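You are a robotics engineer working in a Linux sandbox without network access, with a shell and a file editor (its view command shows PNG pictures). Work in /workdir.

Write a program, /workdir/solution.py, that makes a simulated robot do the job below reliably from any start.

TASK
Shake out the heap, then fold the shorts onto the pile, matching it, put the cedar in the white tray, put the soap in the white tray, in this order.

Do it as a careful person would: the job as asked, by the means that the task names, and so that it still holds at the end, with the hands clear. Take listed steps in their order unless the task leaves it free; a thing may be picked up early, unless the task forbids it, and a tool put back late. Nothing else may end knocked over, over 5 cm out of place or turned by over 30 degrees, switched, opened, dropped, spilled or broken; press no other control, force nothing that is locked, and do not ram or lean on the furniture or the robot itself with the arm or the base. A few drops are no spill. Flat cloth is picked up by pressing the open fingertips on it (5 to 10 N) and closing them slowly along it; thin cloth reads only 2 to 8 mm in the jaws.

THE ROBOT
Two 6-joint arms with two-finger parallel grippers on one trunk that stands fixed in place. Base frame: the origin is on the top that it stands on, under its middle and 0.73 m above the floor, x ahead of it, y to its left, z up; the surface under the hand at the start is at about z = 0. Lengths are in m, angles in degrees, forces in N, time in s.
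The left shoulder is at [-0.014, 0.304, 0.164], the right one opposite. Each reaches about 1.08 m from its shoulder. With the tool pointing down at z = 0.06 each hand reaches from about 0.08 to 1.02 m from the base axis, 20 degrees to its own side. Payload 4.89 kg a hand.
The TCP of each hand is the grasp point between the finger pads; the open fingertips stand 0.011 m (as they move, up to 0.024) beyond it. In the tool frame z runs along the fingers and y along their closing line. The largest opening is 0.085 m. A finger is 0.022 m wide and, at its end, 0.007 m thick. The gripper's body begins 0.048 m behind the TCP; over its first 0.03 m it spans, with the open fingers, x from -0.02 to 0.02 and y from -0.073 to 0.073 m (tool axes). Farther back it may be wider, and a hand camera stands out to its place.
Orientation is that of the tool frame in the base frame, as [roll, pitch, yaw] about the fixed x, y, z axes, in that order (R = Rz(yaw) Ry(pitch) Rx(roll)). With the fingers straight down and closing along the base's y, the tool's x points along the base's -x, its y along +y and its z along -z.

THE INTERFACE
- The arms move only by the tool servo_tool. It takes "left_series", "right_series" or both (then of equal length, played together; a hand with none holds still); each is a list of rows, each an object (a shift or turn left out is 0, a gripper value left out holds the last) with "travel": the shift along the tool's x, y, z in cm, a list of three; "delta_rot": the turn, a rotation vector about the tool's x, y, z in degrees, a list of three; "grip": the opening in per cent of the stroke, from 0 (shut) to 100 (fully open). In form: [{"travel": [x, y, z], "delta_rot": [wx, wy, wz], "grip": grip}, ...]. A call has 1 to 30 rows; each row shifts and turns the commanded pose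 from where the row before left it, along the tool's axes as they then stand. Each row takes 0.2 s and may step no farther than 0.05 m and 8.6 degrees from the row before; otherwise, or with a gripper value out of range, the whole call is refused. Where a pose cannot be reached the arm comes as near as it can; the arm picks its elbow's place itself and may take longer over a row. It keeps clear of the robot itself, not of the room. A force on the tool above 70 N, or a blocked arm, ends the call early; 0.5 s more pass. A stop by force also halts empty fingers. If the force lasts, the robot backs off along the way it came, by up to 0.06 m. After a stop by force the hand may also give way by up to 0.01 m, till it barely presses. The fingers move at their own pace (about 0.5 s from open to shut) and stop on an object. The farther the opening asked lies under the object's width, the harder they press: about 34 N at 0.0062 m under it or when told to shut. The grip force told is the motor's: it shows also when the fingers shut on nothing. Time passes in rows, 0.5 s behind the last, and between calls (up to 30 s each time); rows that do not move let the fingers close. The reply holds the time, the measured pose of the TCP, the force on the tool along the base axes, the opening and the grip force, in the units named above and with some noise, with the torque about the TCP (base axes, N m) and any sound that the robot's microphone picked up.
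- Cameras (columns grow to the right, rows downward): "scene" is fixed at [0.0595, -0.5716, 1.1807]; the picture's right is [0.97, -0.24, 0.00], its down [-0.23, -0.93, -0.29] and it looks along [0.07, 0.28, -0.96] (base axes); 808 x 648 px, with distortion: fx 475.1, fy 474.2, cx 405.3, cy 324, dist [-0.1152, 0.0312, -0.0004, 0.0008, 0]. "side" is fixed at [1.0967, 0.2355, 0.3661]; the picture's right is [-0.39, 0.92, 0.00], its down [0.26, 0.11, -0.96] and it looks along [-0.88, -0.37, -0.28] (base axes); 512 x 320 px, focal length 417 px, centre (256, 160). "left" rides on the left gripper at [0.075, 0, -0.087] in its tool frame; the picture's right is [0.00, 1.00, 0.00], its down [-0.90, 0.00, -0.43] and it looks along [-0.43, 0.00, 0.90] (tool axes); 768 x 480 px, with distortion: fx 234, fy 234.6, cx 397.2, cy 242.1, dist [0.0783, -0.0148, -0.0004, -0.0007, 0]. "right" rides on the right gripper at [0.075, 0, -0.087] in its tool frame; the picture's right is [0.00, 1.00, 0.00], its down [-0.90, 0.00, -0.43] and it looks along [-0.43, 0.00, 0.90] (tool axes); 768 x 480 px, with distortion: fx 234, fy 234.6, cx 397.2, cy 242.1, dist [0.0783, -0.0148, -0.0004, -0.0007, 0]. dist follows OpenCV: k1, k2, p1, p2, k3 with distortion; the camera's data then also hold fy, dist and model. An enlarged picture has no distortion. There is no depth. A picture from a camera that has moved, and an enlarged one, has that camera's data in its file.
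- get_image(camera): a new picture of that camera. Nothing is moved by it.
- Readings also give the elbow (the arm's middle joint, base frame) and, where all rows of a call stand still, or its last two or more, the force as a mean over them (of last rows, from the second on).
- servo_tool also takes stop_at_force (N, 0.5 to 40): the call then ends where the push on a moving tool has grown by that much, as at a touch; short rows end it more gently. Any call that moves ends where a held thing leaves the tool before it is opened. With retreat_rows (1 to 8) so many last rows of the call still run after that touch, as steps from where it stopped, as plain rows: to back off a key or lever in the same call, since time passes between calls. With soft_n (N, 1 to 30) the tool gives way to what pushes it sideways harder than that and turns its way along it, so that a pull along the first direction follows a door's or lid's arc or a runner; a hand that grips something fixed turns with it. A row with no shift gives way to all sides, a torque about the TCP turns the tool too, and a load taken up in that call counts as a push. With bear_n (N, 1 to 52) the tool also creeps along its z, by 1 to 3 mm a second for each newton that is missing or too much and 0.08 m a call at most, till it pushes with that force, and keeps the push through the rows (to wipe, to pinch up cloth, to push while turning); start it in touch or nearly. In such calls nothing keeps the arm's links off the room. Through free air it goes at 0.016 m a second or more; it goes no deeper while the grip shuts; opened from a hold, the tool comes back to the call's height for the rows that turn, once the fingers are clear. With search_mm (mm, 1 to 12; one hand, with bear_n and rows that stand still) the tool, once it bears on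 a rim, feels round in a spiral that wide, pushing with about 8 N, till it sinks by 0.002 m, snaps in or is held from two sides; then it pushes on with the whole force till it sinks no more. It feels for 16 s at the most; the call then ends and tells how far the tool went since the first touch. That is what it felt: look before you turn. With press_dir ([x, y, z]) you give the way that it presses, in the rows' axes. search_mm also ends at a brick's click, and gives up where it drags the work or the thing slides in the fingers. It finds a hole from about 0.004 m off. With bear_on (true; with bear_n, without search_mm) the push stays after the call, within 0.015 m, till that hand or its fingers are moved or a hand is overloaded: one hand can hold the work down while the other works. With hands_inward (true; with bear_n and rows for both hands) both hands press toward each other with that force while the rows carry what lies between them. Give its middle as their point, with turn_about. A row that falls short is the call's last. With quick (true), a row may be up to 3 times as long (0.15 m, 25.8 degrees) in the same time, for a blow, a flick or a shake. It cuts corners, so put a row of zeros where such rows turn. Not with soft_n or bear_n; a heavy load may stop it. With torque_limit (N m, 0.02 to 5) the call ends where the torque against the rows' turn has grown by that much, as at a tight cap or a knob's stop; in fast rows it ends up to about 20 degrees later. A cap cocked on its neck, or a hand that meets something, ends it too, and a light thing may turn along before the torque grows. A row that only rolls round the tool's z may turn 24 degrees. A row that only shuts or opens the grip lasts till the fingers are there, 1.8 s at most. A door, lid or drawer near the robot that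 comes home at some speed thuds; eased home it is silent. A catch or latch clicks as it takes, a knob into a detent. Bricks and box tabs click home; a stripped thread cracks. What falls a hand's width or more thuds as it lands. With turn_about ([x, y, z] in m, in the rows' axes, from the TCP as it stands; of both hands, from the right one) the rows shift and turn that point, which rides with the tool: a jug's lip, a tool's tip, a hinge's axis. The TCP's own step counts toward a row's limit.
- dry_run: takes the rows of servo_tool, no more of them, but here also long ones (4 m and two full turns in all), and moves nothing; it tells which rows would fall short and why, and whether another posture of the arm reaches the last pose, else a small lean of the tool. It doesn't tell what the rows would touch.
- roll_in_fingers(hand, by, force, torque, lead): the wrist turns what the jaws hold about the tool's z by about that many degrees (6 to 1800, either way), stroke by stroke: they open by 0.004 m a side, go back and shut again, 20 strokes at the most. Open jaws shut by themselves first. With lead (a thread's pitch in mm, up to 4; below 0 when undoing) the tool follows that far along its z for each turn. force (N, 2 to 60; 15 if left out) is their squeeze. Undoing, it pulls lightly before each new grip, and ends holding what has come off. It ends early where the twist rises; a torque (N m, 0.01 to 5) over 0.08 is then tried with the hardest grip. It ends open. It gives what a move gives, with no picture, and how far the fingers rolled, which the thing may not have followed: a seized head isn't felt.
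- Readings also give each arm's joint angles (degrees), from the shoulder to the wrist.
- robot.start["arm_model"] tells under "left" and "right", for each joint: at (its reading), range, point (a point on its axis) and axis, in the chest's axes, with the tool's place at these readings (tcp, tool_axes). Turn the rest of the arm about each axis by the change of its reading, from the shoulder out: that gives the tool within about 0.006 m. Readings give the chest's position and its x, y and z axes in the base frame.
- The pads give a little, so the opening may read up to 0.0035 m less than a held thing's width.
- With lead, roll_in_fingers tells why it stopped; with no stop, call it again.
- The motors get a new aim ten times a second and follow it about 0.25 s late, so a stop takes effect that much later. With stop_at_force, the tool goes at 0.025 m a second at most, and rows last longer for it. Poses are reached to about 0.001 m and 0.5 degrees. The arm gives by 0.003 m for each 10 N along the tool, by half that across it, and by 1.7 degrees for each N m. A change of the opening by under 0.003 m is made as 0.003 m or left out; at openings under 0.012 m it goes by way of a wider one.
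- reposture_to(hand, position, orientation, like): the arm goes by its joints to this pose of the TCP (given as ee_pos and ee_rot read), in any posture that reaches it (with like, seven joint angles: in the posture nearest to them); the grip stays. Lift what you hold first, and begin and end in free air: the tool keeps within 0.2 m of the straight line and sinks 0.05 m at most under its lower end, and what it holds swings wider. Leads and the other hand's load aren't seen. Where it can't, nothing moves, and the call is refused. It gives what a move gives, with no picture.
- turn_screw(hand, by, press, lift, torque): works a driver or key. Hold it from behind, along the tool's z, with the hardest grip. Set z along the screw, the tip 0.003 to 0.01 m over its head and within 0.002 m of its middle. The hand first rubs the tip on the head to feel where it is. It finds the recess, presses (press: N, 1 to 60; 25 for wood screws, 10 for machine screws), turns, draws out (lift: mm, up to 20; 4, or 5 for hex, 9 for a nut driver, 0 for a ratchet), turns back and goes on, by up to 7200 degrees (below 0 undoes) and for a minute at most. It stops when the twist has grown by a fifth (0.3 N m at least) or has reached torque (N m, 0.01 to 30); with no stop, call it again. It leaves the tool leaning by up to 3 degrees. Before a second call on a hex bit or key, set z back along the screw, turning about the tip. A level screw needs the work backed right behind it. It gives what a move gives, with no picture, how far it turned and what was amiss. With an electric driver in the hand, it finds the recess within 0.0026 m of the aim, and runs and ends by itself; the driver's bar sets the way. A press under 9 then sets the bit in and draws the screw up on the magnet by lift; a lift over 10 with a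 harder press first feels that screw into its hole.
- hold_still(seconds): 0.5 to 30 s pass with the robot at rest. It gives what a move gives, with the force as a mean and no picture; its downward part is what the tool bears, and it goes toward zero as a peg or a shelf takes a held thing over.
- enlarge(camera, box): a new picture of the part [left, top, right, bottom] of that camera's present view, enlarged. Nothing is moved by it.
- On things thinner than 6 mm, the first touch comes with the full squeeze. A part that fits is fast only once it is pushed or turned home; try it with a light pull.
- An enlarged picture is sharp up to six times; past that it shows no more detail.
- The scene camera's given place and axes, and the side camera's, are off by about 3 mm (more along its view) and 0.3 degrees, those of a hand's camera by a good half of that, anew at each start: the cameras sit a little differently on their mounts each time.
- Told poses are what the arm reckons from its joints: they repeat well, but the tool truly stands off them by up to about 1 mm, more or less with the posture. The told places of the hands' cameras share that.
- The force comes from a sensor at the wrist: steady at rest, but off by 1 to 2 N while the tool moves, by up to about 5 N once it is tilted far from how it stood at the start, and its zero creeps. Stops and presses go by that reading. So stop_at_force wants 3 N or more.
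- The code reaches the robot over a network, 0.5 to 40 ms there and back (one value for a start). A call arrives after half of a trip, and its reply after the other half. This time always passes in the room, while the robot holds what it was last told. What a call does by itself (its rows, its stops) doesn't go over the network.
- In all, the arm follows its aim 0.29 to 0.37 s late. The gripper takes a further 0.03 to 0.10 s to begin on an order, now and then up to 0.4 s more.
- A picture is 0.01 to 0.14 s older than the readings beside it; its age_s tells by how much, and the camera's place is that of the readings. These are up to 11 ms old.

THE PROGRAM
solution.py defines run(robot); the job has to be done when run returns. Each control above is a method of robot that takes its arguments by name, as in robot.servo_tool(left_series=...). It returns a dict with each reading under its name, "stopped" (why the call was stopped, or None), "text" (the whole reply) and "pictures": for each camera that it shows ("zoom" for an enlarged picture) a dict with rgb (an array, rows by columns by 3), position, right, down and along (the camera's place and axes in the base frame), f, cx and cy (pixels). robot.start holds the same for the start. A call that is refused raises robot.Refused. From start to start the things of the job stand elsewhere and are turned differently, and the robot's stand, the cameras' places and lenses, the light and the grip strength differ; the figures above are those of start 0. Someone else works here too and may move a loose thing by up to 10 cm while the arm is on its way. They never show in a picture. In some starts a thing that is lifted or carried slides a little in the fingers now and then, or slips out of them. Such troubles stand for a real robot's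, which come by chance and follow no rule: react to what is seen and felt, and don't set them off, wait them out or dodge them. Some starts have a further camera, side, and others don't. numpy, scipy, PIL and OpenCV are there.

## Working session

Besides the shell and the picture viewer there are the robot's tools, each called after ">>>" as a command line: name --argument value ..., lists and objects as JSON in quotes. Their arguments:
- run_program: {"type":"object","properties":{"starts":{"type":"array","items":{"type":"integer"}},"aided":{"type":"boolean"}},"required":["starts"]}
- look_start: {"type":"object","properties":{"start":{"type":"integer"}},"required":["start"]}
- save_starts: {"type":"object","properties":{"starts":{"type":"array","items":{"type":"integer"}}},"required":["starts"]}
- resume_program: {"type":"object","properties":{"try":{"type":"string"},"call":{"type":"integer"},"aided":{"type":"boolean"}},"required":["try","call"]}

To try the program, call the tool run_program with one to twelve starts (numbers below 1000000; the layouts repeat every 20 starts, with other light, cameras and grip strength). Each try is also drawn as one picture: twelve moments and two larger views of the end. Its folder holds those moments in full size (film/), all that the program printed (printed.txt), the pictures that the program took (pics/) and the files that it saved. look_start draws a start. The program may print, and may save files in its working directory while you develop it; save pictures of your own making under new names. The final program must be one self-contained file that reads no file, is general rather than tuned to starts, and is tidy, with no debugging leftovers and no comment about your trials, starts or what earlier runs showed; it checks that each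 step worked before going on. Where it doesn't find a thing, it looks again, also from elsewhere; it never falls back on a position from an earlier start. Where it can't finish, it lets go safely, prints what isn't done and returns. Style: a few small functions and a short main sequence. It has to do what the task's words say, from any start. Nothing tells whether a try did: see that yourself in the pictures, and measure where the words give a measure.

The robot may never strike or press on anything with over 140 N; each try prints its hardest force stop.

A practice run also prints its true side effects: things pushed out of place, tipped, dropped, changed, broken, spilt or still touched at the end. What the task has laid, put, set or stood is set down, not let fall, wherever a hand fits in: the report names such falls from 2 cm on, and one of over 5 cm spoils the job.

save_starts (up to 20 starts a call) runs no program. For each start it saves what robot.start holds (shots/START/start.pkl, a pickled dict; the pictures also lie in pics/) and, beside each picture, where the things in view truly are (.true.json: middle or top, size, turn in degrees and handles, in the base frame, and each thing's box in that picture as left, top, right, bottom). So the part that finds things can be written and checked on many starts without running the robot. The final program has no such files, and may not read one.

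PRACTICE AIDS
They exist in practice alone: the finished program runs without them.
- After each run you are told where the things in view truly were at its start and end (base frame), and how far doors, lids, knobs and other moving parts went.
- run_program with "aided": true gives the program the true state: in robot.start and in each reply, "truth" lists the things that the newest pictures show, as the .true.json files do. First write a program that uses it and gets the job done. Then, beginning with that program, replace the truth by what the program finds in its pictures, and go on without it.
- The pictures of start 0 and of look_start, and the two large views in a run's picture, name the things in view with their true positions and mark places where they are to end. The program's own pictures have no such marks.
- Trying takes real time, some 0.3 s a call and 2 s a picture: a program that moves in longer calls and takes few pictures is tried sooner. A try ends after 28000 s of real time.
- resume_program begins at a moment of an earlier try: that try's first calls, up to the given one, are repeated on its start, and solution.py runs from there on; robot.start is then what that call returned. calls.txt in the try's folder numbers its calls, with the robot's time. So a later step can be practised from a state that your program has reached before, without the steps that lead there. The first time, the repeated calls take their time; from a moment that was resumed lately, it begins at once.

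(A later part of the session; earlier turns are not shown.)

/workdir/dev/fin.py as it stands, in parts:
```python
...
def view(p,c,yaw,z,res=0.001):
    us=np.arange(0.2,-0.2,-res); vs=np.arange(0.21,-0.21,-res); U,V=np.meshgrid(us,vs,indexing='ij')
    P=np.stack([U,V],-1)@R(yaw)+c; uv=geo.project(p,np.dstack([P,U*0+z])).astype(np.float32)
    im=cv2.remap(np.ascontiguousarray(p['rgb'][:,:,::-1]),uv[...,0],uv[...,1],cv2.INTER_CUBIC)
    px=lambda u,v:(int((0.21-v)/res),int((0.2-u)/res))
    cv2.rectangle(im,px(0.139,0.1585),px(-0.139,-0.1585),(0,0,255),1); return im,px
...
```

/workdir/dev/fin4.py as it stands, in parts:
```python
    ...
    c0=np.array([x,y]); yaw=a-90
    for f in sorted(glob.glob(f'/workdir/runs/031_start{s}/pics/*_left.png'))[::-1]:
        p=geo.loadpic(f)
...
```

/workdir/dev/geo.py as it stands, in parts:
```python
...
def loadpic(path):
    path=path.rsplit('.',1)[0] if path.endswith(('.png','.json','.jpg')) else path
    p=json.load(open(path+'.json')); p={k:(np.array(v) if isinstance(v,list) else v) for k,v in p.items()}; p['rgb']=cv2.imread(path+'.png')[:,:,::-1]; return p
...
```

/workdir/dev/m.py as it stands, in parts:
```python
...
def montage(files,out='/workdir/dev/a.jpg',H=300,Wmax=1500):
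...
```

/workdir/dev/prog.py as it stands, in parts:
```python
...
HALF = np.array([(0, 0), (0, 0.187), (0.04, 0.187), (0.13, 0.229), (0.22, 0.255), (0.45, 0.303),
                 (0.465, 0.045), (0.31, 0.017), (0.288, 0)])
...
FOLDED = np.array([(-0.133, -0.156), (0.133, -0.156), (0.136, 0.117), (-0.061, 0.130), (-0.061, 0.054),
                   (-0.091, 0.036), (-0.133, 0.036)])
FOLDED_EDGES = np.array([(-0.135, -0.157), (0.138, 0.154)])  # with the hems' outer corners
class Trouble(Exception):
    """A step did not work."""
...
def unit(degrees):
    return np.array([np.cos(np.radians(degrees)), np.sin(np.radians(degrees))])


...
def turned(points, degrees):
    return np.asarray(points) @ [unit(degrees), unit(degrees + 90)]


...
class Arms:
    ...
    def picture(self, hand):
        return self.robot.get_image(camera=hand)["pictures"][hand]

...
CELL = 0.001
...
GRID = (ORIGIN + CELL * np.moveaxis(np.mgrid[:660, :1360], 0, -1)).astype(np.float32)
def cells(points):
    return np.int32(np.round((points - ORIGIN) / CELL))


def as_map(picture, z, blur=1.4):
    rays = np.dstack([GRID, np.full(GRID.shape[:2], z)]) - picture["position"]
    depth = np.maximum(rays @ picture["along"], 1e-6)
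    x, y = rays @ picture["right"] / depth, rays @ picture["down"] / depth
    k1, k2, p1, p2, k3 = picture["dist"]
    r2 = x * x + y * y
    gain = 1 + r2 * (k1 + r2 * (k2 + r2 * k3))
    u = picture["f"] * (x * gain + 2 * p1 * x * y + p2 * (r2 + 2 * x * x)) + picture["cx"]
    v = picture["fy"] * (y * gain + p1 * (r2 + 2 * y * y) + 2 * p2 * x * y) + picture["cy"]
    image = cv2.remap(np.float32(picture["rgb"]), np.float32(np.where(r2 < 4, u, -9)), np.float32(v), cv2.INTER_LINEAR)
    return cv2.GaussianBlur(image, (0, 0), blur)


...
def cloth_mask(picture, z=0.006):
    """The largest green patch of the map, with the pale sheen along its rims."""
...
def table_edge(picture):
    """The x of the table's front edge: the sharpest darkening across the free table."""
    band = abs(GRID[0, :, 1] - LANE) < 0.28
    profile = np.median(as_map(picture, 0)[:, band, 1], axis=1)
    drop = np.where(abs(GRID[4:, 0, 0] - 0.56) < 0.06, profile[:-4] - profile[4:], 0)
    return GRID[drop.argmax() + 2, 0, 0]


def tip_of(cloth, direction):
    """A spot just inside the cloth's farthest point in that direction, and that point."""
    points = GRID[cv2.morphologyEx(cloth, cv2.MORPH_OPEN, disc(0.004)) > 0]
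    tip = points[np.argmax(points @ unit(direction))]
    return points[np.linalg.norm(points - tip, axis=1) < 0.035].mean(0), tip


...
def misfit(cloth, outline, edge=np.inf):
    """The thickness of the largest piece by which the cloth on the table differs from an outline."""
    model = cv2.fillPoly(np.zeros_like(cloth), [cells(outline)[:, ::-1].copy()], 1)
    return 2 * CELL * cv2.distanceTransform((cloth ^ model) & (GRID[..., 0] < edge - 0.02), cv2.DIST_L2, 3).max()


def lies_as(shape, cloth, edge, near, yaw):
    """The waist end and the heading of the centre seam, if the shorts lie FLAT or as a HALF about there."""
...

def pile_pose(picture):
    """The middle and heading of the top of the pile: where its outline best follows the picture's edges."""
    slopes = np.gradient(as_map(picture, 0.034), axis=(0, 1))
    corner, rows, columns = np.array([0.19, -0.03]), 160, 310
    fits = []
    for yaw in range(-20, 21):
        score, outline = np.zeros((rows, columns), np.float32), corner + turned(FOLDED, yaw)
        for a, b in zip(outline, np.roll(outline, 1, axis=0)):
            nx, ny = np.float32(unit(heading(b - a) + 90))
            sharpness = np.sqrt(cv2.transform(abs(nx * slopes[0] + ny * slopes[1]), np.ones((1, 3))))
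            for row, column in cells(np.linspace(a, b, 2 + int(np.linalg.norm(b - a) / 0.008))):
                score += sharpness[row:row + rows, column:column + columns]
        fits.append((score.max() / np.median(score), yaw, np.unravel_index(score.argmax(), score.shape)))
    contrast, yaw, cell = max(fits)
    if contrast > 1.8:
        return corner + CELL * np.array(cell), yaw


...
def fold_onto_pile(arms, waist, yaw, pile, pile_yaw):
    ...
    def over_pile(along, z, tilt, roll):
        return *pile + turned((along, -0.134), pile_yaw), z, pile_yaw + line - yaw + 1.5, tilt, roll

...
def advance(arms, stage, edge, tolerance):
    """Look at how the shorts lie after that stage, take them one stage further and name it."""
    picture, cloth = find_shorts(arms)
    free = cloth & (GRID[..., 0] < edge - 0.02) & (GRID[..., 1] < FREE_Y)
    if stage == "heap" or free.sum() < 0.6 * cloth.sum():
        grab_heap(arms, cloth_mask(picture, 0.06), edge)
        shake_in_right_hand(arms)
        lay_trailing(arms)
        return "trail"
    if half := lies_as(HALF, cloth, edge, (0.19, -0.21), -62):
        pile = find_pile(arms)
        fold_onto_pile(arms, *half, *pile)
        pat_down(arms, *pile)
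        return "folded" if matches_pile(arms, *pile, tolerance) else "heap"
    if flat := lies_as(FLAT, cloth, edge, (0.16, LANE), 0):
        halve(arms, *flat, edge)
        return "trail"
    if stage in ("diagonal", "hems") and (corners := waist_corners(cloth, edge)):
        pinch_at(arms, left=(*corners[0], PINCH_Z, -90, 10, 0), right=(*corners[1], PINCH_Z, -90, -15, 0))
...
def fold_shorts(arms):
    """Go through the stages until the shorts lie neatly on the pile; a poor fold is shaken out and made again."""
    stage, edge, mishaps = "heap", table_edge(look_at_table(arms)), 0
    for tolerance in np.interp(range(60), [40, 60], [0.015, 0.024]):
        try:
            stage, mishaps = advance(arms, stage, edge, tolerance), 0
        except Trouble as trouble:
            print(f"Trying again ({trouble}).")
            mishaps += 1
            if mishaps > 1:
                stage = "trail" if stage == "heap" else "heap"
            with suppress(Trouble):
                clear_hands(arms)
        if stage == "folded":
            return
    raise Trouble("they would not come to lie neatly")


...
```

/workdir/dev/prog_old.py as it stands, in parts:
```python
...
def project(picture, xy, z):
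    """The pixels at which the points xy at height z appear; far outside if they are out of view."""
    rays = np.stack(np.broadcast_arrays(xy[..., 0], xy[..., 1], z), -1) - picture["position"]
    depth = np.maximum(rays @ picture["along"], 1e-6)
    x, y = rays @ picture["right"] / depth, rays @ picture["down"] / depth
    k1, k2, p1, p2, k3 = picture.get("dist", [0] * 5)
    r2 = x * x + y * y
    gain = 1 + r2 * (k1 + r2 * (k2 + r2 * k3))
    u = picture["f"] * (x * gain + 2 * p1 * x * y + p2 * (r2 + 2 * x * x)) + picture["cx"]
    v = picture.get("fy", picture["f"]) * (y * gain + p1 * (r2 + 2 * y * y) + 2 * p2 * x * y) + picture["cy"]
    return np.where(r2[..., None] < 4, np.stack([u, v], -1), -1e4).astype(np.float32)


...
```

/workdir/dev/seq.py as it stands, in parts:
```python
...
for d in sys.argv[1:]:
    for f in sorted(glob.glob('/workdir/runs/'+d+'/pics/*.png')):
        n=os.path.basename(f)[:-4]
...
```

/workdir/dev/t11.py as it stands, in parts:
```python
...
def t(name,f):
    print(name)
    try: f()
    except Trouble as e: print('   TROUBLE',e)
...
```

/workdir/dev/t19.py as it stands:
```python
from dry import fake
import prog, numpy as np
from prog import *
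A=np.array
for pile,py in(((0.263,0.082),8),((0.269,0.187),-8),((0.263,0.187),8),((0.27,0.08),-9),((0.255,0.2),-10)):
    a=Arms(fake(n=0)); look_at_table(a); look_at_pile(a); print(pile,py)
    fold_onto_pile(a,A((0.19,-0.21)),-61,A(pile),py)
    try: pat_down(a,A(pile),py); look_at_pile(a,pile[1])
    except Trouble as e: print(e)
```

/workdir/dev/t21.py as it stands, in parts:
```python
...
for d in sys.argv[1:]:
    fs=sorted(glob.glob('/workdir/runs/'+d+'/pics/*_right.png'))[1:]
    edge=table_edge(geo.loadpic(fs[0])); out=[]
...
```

View /workdir/dev/b.jpg

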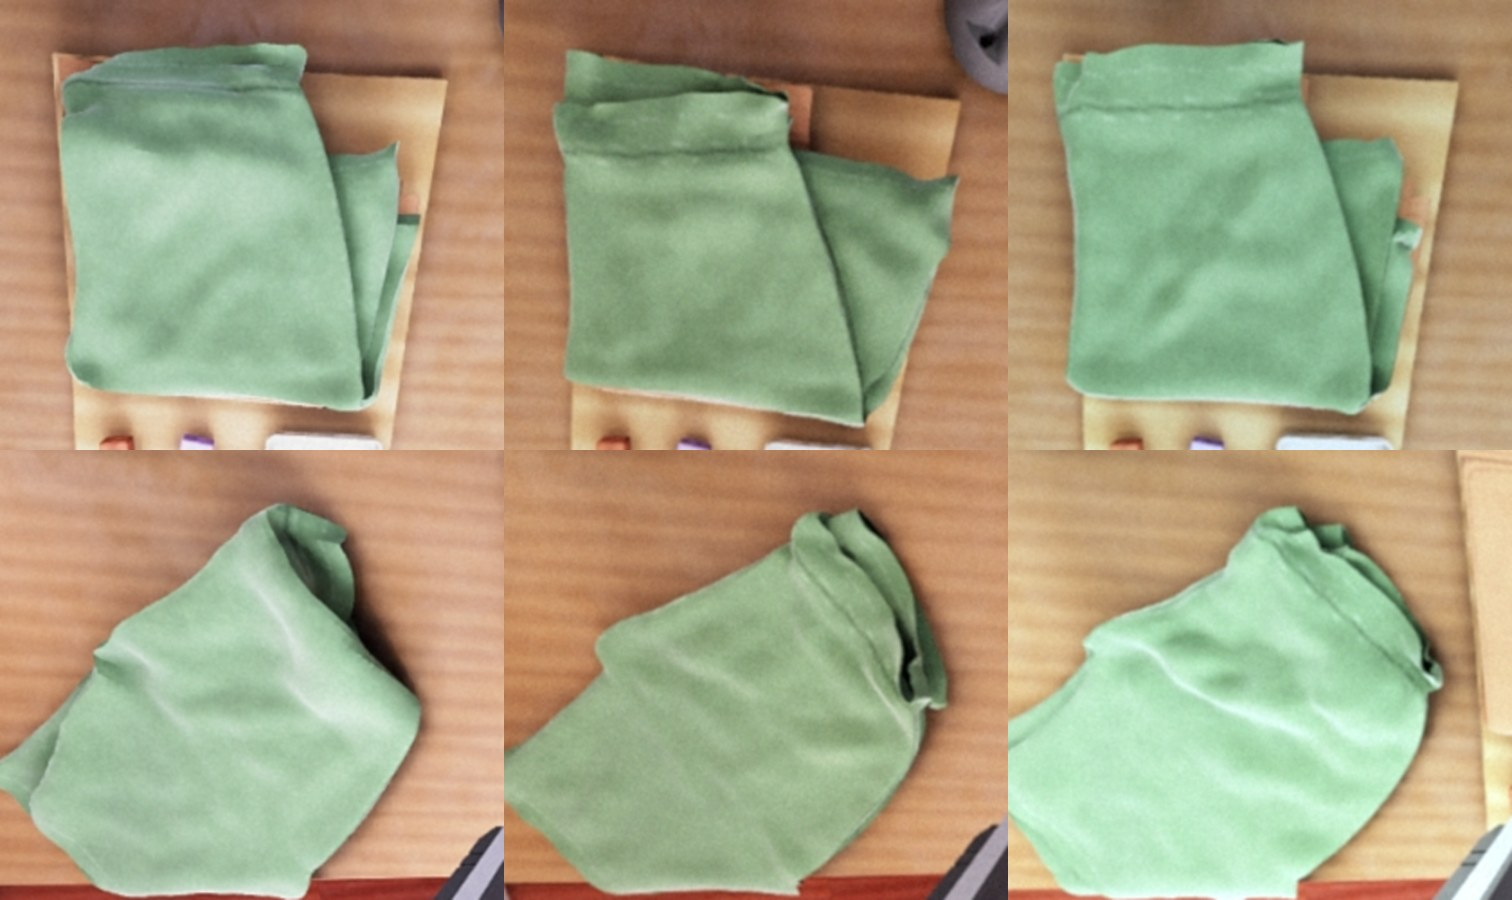

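View /workdir/dev/a.jpg

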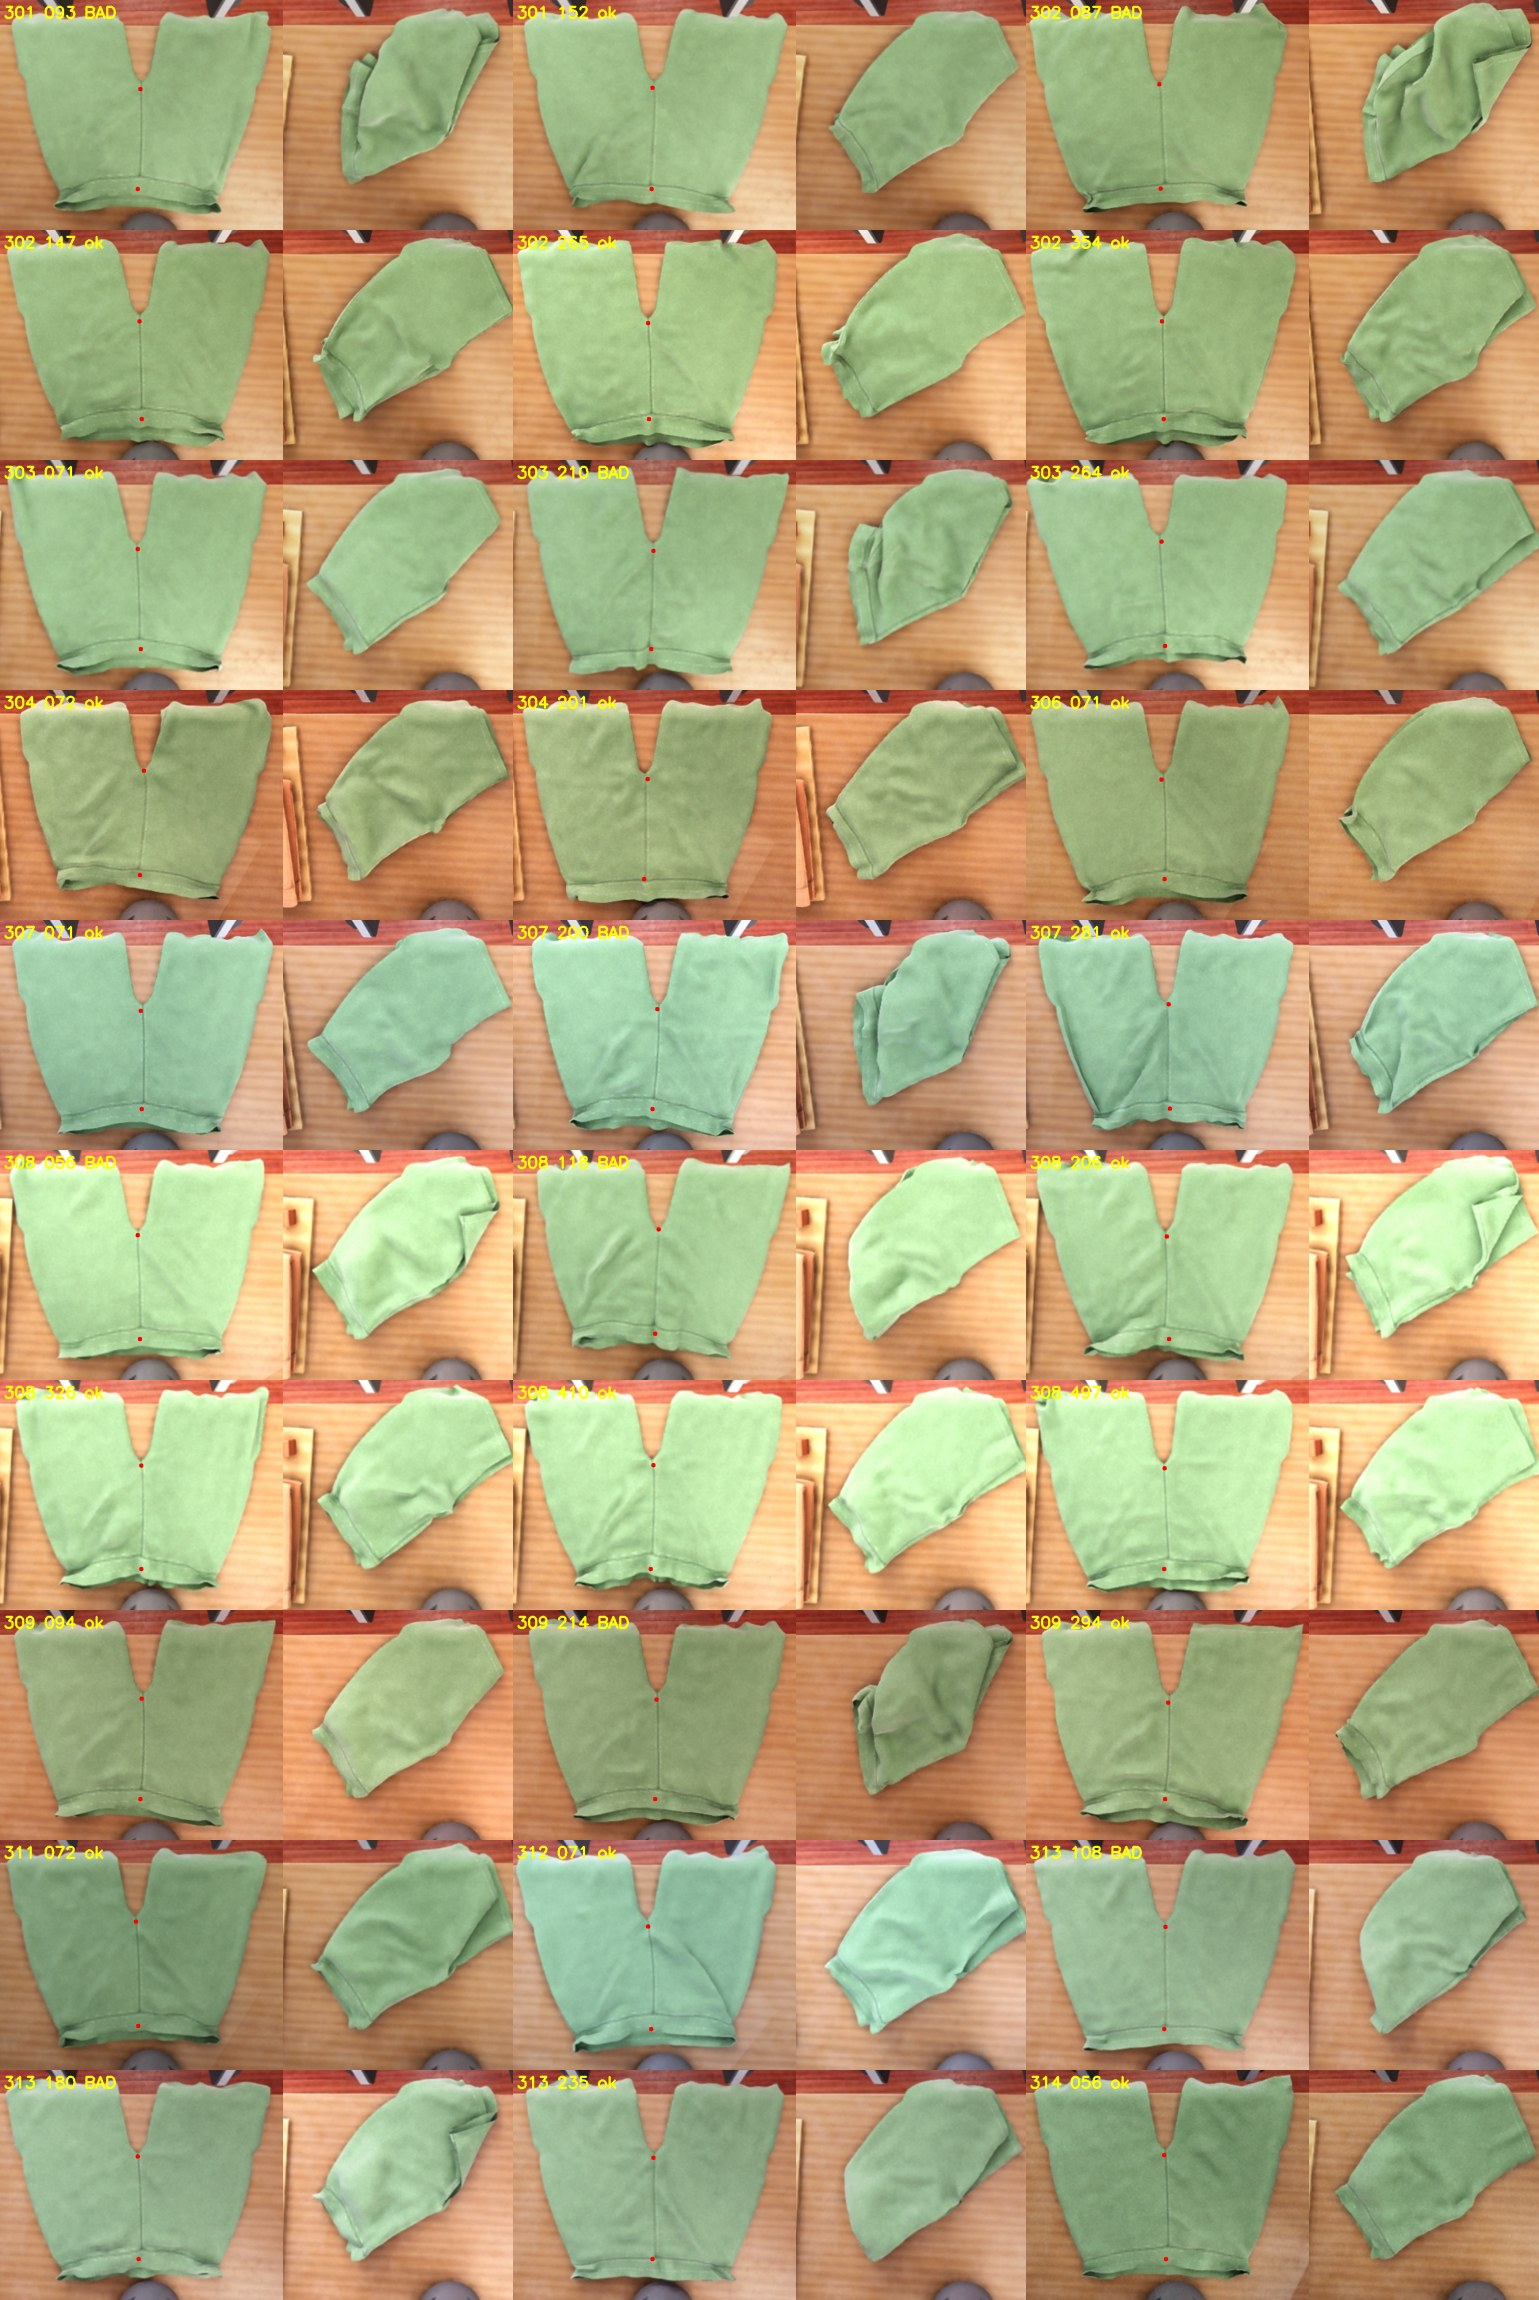

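```bash
cd /workdir/dev && cat > t22.py <<'E'
import sys,glob,os,numpy as np,cv2,geo,m,prog,fin
from prog import *
rows=[]
for d in sorted(sum([glob.glob('/workdir/runs/'+a+'_*') for a in sys.argv[1:]],[])):
    fs=sorted(glob.glob(d+'/pics/*.png'))[4:]; fs=[f for f in fs if not os.path.basename(f).startswith('000')]
    edge=table_edge(geo.loadpic([f for f in fs if 'right' in f][0]))
    for i,f in enumerate(fs):
        if 'right' not in f or i+2>=len(fs) or 'left' not in fs[i+1] or 'left' not in fs[i+2]: continue
        p=geo.loadpic(f); c=cloth_mask(p); h=lies_as(HALF,c,edge,(0.19,-0.21),-62)
        if not h: continue
        L=turned(GRID[c>0]-h[0],-h[1])
        corner=(L@unit(150)).max()-np.array([0,0.187])@unit(150)
        corner2=(L@unit(135)).max()-np.array([0,0.187])@unit(135)
        model = cv2.fillPoly(np.zeros_like(c), [cells(h[0]+turned(HALF,h[1]))[:, ::-1].copy()], 1)
        on=GRID[...,0]<edge-0.02; W=turned(GRID-h[0],-h[1])[...,0]<0.12
        th=lambda k:round(2*CELL*float(cv2.distanceTransform(np.uint8(k), cv2.DIST_L2, 3).max()),3)
        pose=pile_pose(geo.loadpic(fs[i+1])); q=geo.loadpic(fs[i+2]); cc=cloth_mask(q,0.055)
        e=np.percentile(turned(GRID[cc>0]-pose[0],-pose[1]),[0.05,99.95],axis=0)-FOLDED_EDGES
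        score=max(abs(e).max(),abs(e[1]-e[0]).max()-0.003,misfit(cc,pose[0]+turned(FOLDED,pose[1]))-0.025)
        tag=d[-3:]+'/'+os.path.basename(f)[:3]
        A=fin.view(p,h[0]+turned((0.15,0.1),h[1]),h[1],0.012)[0]; B=fin.view(q,*pose,0.055)[0]
        cv2.putText(A,f'{tag} {corner*100:.1f}',(4,30),0,1,(0,0,0),3); cv2.putText(B,f'{score*100:.1f}',(4,30),0,1,(0,0,0),3)
        rows.append((corner,f"{tag} corner {corner:.3f} {corner2:.3f} missW {th((model>c)&on&W)} missL {th((model>c)&on&~W)} extra {th((model<c)&on)} final {score:.3f}",np.hstack([A[:,:340],B[:,30:400]])))
rows.sort(key=lambda r:r[0])
for r in rows: print(r[1])
m.montage([r[2] for r in rows],H=215,Wmax=1560)
E
python3 t22.py 027 031
```

```text
313/246 corner -0.038 -0.028 missW 0.032 missL 0.042 extra 0.013 final 0.013
215/192 corner -0.023 -0.020 missW 0.021 missL 0.031 extra 0.015 final 0.013
215/266 corner -0.015 -0.022 missW 0.024 missL 0.026 extra 0.019 final 0.020
302/158 corner -0.014 -0.020 missW 0.027 missL 0.015 extra 0.016 final 0.015
304/085 corner -0.013 -0.017 missW 0.016 missL 0.043 extra 0.018 final 0.028
200/330 corner -0.012 -0.013 missW 0.014 missL 0.026 extra 0.014 final 0.016
307/291 corner -0.012 -0.012 missW 0.01 missL 0.04 extra 0.018 final 0.008
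309/305 corner -0.011 -0.018 missW 0.024 missL 0.018 extra 0.016 final 0.010
306/085 corner -0.011 -0.018 missW 0.024 missL 0.028 extra 0.016 final 0.007
308/217 corner -0.009 -0.006 missW 0.013 missL 0.045 extra 0.013 final 0.026
304/213 corner -0.009 -0.013 missW 0.016 missL 0.024 extra 0.014 final 0.010
302/365 corner -0.008 -0.013 missW 0.018 missL 0.027 extra 0.021 final 0.010
215/397 corner -0.006 -0.009 missW 0.008 missL 0.032 extra 0.015 final 0.015
301/163 corner -0.005 -0.010 missW 0.016 missL 0.04 extra 0.013 final 0.006
210/225 corner -0.002 -0.003 missW 0.005 missL 0.032 extra 0.016 final 0.007
309/106 corner -0.000 -0.004 missW 0.013 missL 0.043 extra 0.011 final 0.017
308/421 corner -0.000 -0.004 missW 0.008 missL 0.032 extra 0.023 final 0.015
308/507 corner 0.001 -0.006 missW 0.016 missL 0.031 extra 0.023 final 0.014
302/276 corner 0.001 -0.001 missW 0.011 missL 0.022 extra 0.018 final 0.021
205/249 corner 0.001 -0.003 missW 0.008 missL 0.026 extra 0.021 final 0.028
311/085 corner 0.002 -0.005 missW 0.015 missL 0.03 extra 0.016 final 0.008
200/070 corner 0.002 0.002 missW 0.006 missL 0.022 extra 0.022 final 0.011
314/069 corner 0.003 0.001 missW 0.006 missL 0.03 extra 0.016 final 0.004
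308/336 corner 0.003 0.005 missW 0.005 missL 0.036 extra 0.029 final 0.035
312/085 corner 0.004 0.001 missW 0.01 missL 0.023 extra 0.022 final 0.007
307/084 corner 0.005 0.003 missW 0.013 missL 0.028 extra 0.018 final 0.019
303/084 corner 0.008 0.009 missW 0.005 missL 0.033 extra 0.018 final 0.017
303/275 corner 0.008 0.006 missW 0.005 missL 0.027 extra 0.025 final 0.010
```

View /workdir/dev/a.jpg

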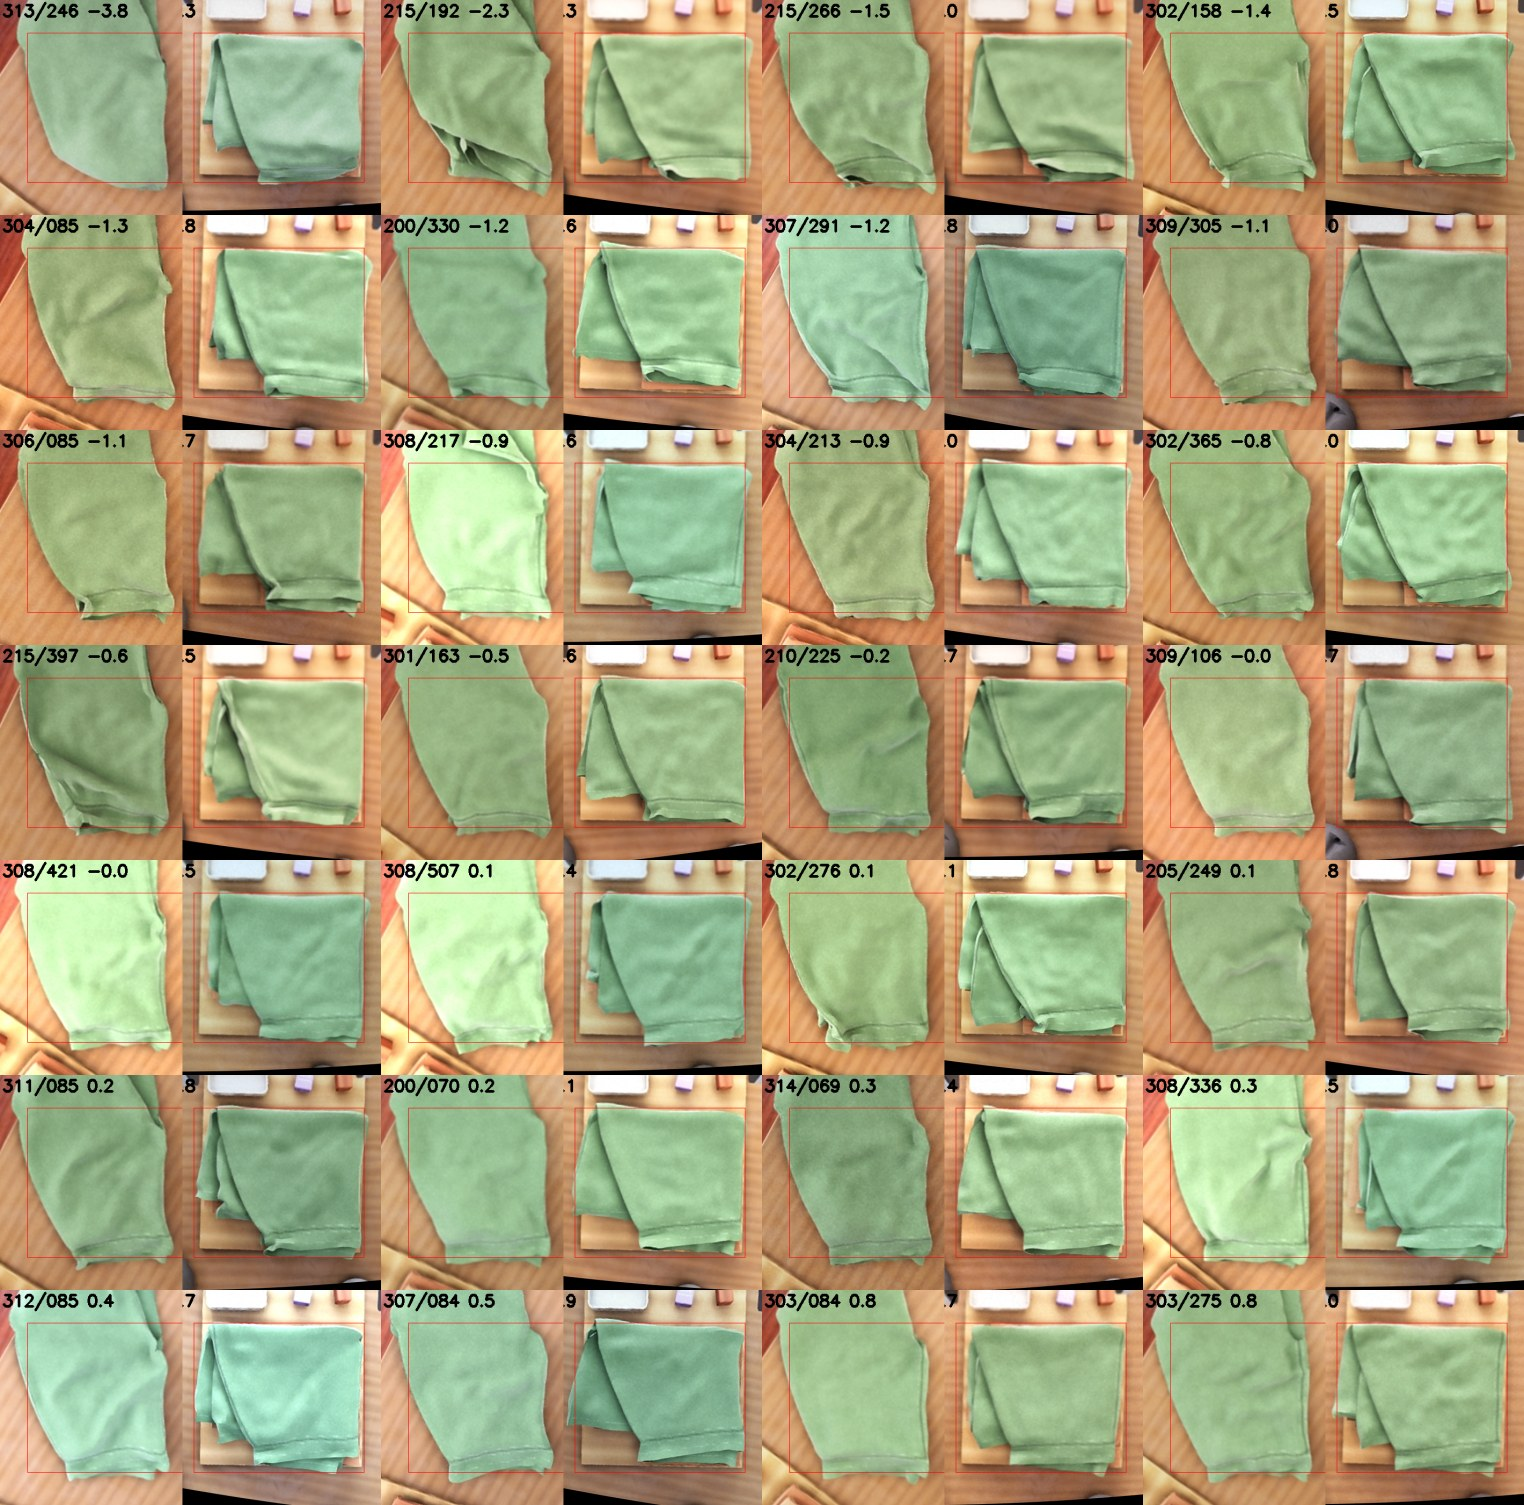

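```bash
cd /workdir/dev && cat prof.py | head -30; sed -n 1,60p wrap.py; cat >> t22.py <<'E'
E
python3 - <<'E'
import re
s=open('/workdir/dev/t22.py').read()
s=s.replace('final {score:.3f}"','final {score:.3f} e {e.round(3).ravel()} w {h[0].round(3)} {h[1]:.0f}"')
open('/workdir/dev/t22.py','w').write(s)
E
python3 t22.py 031 | awk '{$4=$5=$6=$9=$10="";print}'
```

```text
from dry import fake
import prog, kin, numpy as np
from prog import *
def prof(f,pre=None):
    a=Arms(fake(n=0)); a.robot.checking=False; look_at_table(a)
    if pre: pre(a)
    F=a.robot.robot; old=F.servo_tool
    def st(**kw):
        N=len(kw.get('left_series') or kw['right_series']); print('call',N)
        for i in range(N):
            r=old(**{k:(v[i:i+1] if k.endswith('series') else v) for k,v in kw.items()})
            print(i,r['left_ee_pos'].round(3),F.q['left'].round().astype(int),r['right_ee_pos'].round(3),F.q['right'].round().astype(int),kin.between(F.q['left'],F.q['right']))
        return r
    F.servo_tool=st
    f(a)
if __name__=='__main__':
    print(kin.M['left']['range'])
    prog.VARIANT=1
    prof(lambda a:halve(a,np.array([0.143,-0.397]),-0.7,0.565))
"""development proxy: compact log + kinematic warnings"""
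import time, numpy as np, kin
from scipy.spatial.transform import Rotation as Rot
HANDS=('left','right')
class Log:
    watch=(); checking=True
    def __init__(s,robot): s.robot=robot; s.start=s.last=robot.start; s.n=0; s.Refused=robot.Refused; s.t0=time.time()
    def note(s,*a):
        open('log.txt','a').write(' '.join(map(str,a))+'\n')
    def check(s,kw):
        q={h:np.array(s.last[h+'_joint angles'])[kin.IDX] for h in HANDS}; worst={}
        PS={h:list(kin.fk(h,q[h])[:2]) for h in HANDS}
        N=len(kw.get('left_series') or kw['right_series'])
        for i in range(N):
            for h in HANDS:
                if not kw.get(h+'_series'): continue
                row=kw[h+'_series'][i]; P,S=PS[h]
                PS[h]=[P+S@np.array(row.get('travel',[0,0,0]))/100, S@Rot.from_rotvec(row.get('delta_rot',[0,0,0]),degrees=True).as_matrix()]
                if i%2==0 and i<N-1: continue
                q[h],e=kin.ik1(h,*PS[h],q[h]); c=kin.clear(h,q[h]); c['ik']=0.023-e
                for k,v in c.items():
                    if v<worst.get(h+' '+k,(0.02,))[0]: worst[h+' '+k]=(round(float(v),3),i)
            if i%2==0 and i<N-1: continue
            v=kin.between(q['left'],q['right'])
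            if v[0]<worst.get('between',(0.03,))[0]: worst['between']=v+(i,)
        if worst: s.note('   WARN',worst); print('WARN',s.n+1,worst)
    def __getattr__(s,name):
        def call(**kw):
            import sys
            f=sys._getframe(1); who=[]
            while f and len(who)<6:
                if f.f_code.co_filename.endswith('prog.py'): who.append(f.f_code.co_name)
                f=f.f_back
            if name=='servo_tool' and s.checking: s.check(kw)
            t=time.time(); r=getattr(s.robot,name)(**kw); s.n+=1
            if 'left_ee_pos' in r: s.last=r
            s.note(f"#{s.n} {name[:5]} {'<'.join(w for w in who if w not in('call','play','run'))} t={r.get('clock')} rt={time.time()-t:.0f} {time.strftime('%H:%M:%S')} {r['stopped'] or ''} {kw.get('camera','')}")
            if name in('servo_tool','hold_still','reposture_to'):
                for h in HANDS:
                    if name!='servo_tool' or h+'_series' in kw:
                        s.note(f"   {h[0]} {np.round(r[h+'_ee_pos'],3)} F {r[h+'_contact_force']} w {r[h+'_width']} {r[h+'_finger_force']} J {np.round(r[h+'_joint angles']).astype(int)[kin.IDX]}")
            g=[x for x in r.get('truth') or [] if 'green' in x['name']]
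            if g and 'own_corners' in g[0] and name!='get_image': s.note(f"   T {g[0]['own_corners']} n {g[0]['neck']} open {g[0]['lies_open']} C {g[0]['corners'] if g[0]['centre'][1]>-0.1 else ''} top {g[0]['top_z']}".replace(', ',' '))
            if name=='get_image' and r.get('truth'):
                import json; json.dump(r['truth'],open(f'truth_{s.n:03d}.json','w'))
                s.note('   O',[(x['name'][:5],x['centre'],x.get('yaw'),x.get('tilt')) for x in r['truth'] if x['name'] in('cedar','soap','white tray')])
            if r['stopped'] and 'as was asked' not in r['stopped']: print(s.n,r['stopped'][:200])
            if name in('servo_tool','hold_still') and set(who)&set(s.watch) and who[1]!='grip':
                s.get_image(camera='side' if 'side' in s.start['pictures'] else 'scene')
            return r
        return call
313/246 corner -0.038    missL 0.042   final 0.013 e [-0.007 -0.002 0. -0.013] w [ 0.189 -0.218] -56
302/158 corner -0.014    missL 0.015   final 0.015 e [ 0.012 -0.014 0.005 -0.007] w [ 0.19 -0.184] -62
304/085 corner -0.013    missL 0.043   final 0.028 e [-0.011 -0.014 0.001 -0.028] w [ 0.204 -0.201] -60
307/291 corner -0.012    missL 0.04   final 0.008 e [-0.004 -0.003 0.007 -0.008] w [ 0.189 -0.214] -60
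309/305 corner -0.011    missL 0.018   final 0.010 e [ 0.009 -0.006 0.004 0.007] w [ 0.198 -0.172] -66
306/085 corner -0.011    missL 0.028   final 0.007 e [-0.007 -0.002 -0.002 -0.005] w [ 0.195 -0.194] -60
308/217 corner -0.009    missL 0.045   final 0.026 e [-0.006 -0.012 0.008 -0.026] w [ 0.202 -0.207] -61
304/213 corner -0.009    missL 0.024   final 0.010 e [ 0.006 -0.009 0.006 0.004] w [ 0.195 -0.19 ] -62
302/365 corner -0.008    missL 0.027   final 0.010 e [ 0.01 -0.008 0.001 0.003] w [ 0.186 -0.194] -62
301/163 corner -0.005    missL 0.04   final 0.006 e [ 0.006 -0.001 0.004 -0.002] w [ 0.19 -0.205] -60
309/106 corner -0.000    missL 0.043   final 0.017 e [-0.011 -0.009 -0.003 -0.017] w [ 0.197 -0.2 ] -61
308/421 corner -0.000    missL 0.032   final 0.015 e [-0.011 -0.011 0.007 -0.014] w [ 0.191 -0.212] -59
308/507 corner 0.001    missL 0.031   final 0.014 e [-0.01 -0.012 0.007 -0.014] w [ 0.195 -0.204] -61
302/276 corner 0.001    missL 0.022   final 0.021 e [ 0.011 -0.008 0. -0. ] w [ 0.188 -0.184] -63
311/085 corner 0.002    missL 0.03   final 0.008 e [-0.005 -0.008 0.005 -0.002] w [ 0.196 -0.195] -63
314/069 corner 0.003    missL 0.03   final 0.004 e [-0.004 -0.002 0.003 0.001] w [ 0.189 -0.194] -61
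308/336 corner 0.003    missL 0.036   final 0.035 e [-0.013 -0.014 0.011 -0.035] w [ 0.189 -0.235] -54
312/085 corner 0.004    missL 0.023   final 0.007 e [-0.005 0.001 0.002 0.004] w [ 0.182 -0.204] -60
307/084 corner 0.005    missL 0.028   final 0.019 e [ 0.009 -0. 0.009 0.018] w [ 0.186 -0.187] -63
303/084 corner 0.008    missL 0.033   final 0.017 e [-0.008 0.002 -0. -0.017] w [ 0.181 -0.207] -56
303/275 corner 0.008    missL 0.027   final 0.010 e [-0.008 -0. -0.002 0.01 ] w [ 0.181 -0.213] -58
```

```bash
cd /workdir/dev && python3 - <<'E'
import glob,json,collections
c=collections.Counter()
for f in glob.glob('/workdir/runs/*/pics/000_*t.json')+glob.glob('/workdir/shots/*/pics/*t.json'):
    j=json.load(open(f)); c[(j.get('model'),'dist' in j,round(j.get('f',0),-1))]+=1
print(c)
s=open('prog.py').read()
def rep(a,b):
    global s
    assert s.count(a)==1,a
    s=s.replace(a,b)
rep("turned((along, -0.134), pile_yaw)","turned((along, -0.130), pile_yaw)")
rep('''def pile_pose(picture):''','''def corner_shortfall(cloth, waist, yaw):
    """How far the halved shorts stop short of their outer waist corner; they do where it is curled or tucked under."""
    return ((waist + turned(HALF[1], yaw) - GRID[cloth > 0]) @ unit(yaw + 150)).min()


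def pile_pose(picture):''')
rep('''    if half := lies_as(HALF, cloth, edge, (0.19, -0.21), -62):
''','''    if (half := lies_as(HALF, cloth, edge, (0.19, -0.21), -62)) and corner_shortfall(cloth, *half) < tolerance - 0.005:
''')
rep("np.interp(range(60), [40, 60], [0.015, 0.024])","np.interp(range(90), [35, 90], [0.015, 0.024])")
rep('''    tip = points[np.argmax(points @ unit(direction))]
''','''    if len(points) == 0:
        raise Trouble("no tip of the shorts is in view")
    tip = points[np.argmax(points @ unit(direction))]
''')
rep('picture["dist"]','picture.get("dist", [0] * 5)')
rep('v = picture["fy"] * (y * gain','v = picture.get("fy", picture["f"]) * (y * gain')
open('prog.py','w').write(s)
import prog,geo,numpy as np
for f in ('031_start313/pics/246','031_start306/pics/085','031_start304/pics/213','031_start303/pics/275'):
    c=prog.cloth_mask(geo.loadpic('/workdir/runs/'+f+'_right.png')); h=prog.lies_as(prog.HALF,c,0.565,(0.19,-0.21),-62); print(f,prog.corner_shortfall(c,*h))
E
awk 'length>120{print FILENAME": "FNR": "length}' prog.py; python3 t11.py | grep -B1 -E "WARN|TROUBLE|setup|Error"; python3 t19.py
```

```text
Counter({('radial', True, 230.0): 184})
031_start313/pics/246 0.037943515752253104
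031_start306/pics/085 0.010717325183212749
031_start304/pics/213 0.00938524233410332
031_start303/pics/275 -0.00812711887994994
prog.py: 178: 121
prog.py: 349: 123
prog.py: 435: 124
prog.py: 448: 125
prog.py: 462: 122
single (0.27, 0.15)
WARN 5 {'between': (0.023, 'w2', 'w2', 5)}
--
catch (0.4, -0.22)
WARN 5 {'left board': (0.013, 7)}
WARN 6 {'left board': (0.013, 1)}
(0.263, 0.082) 8
(0.269, 0.187) -8
(0.263, 0.187) 8
(0.27, 0.08) -9
(0.255, 0.2) -10
```

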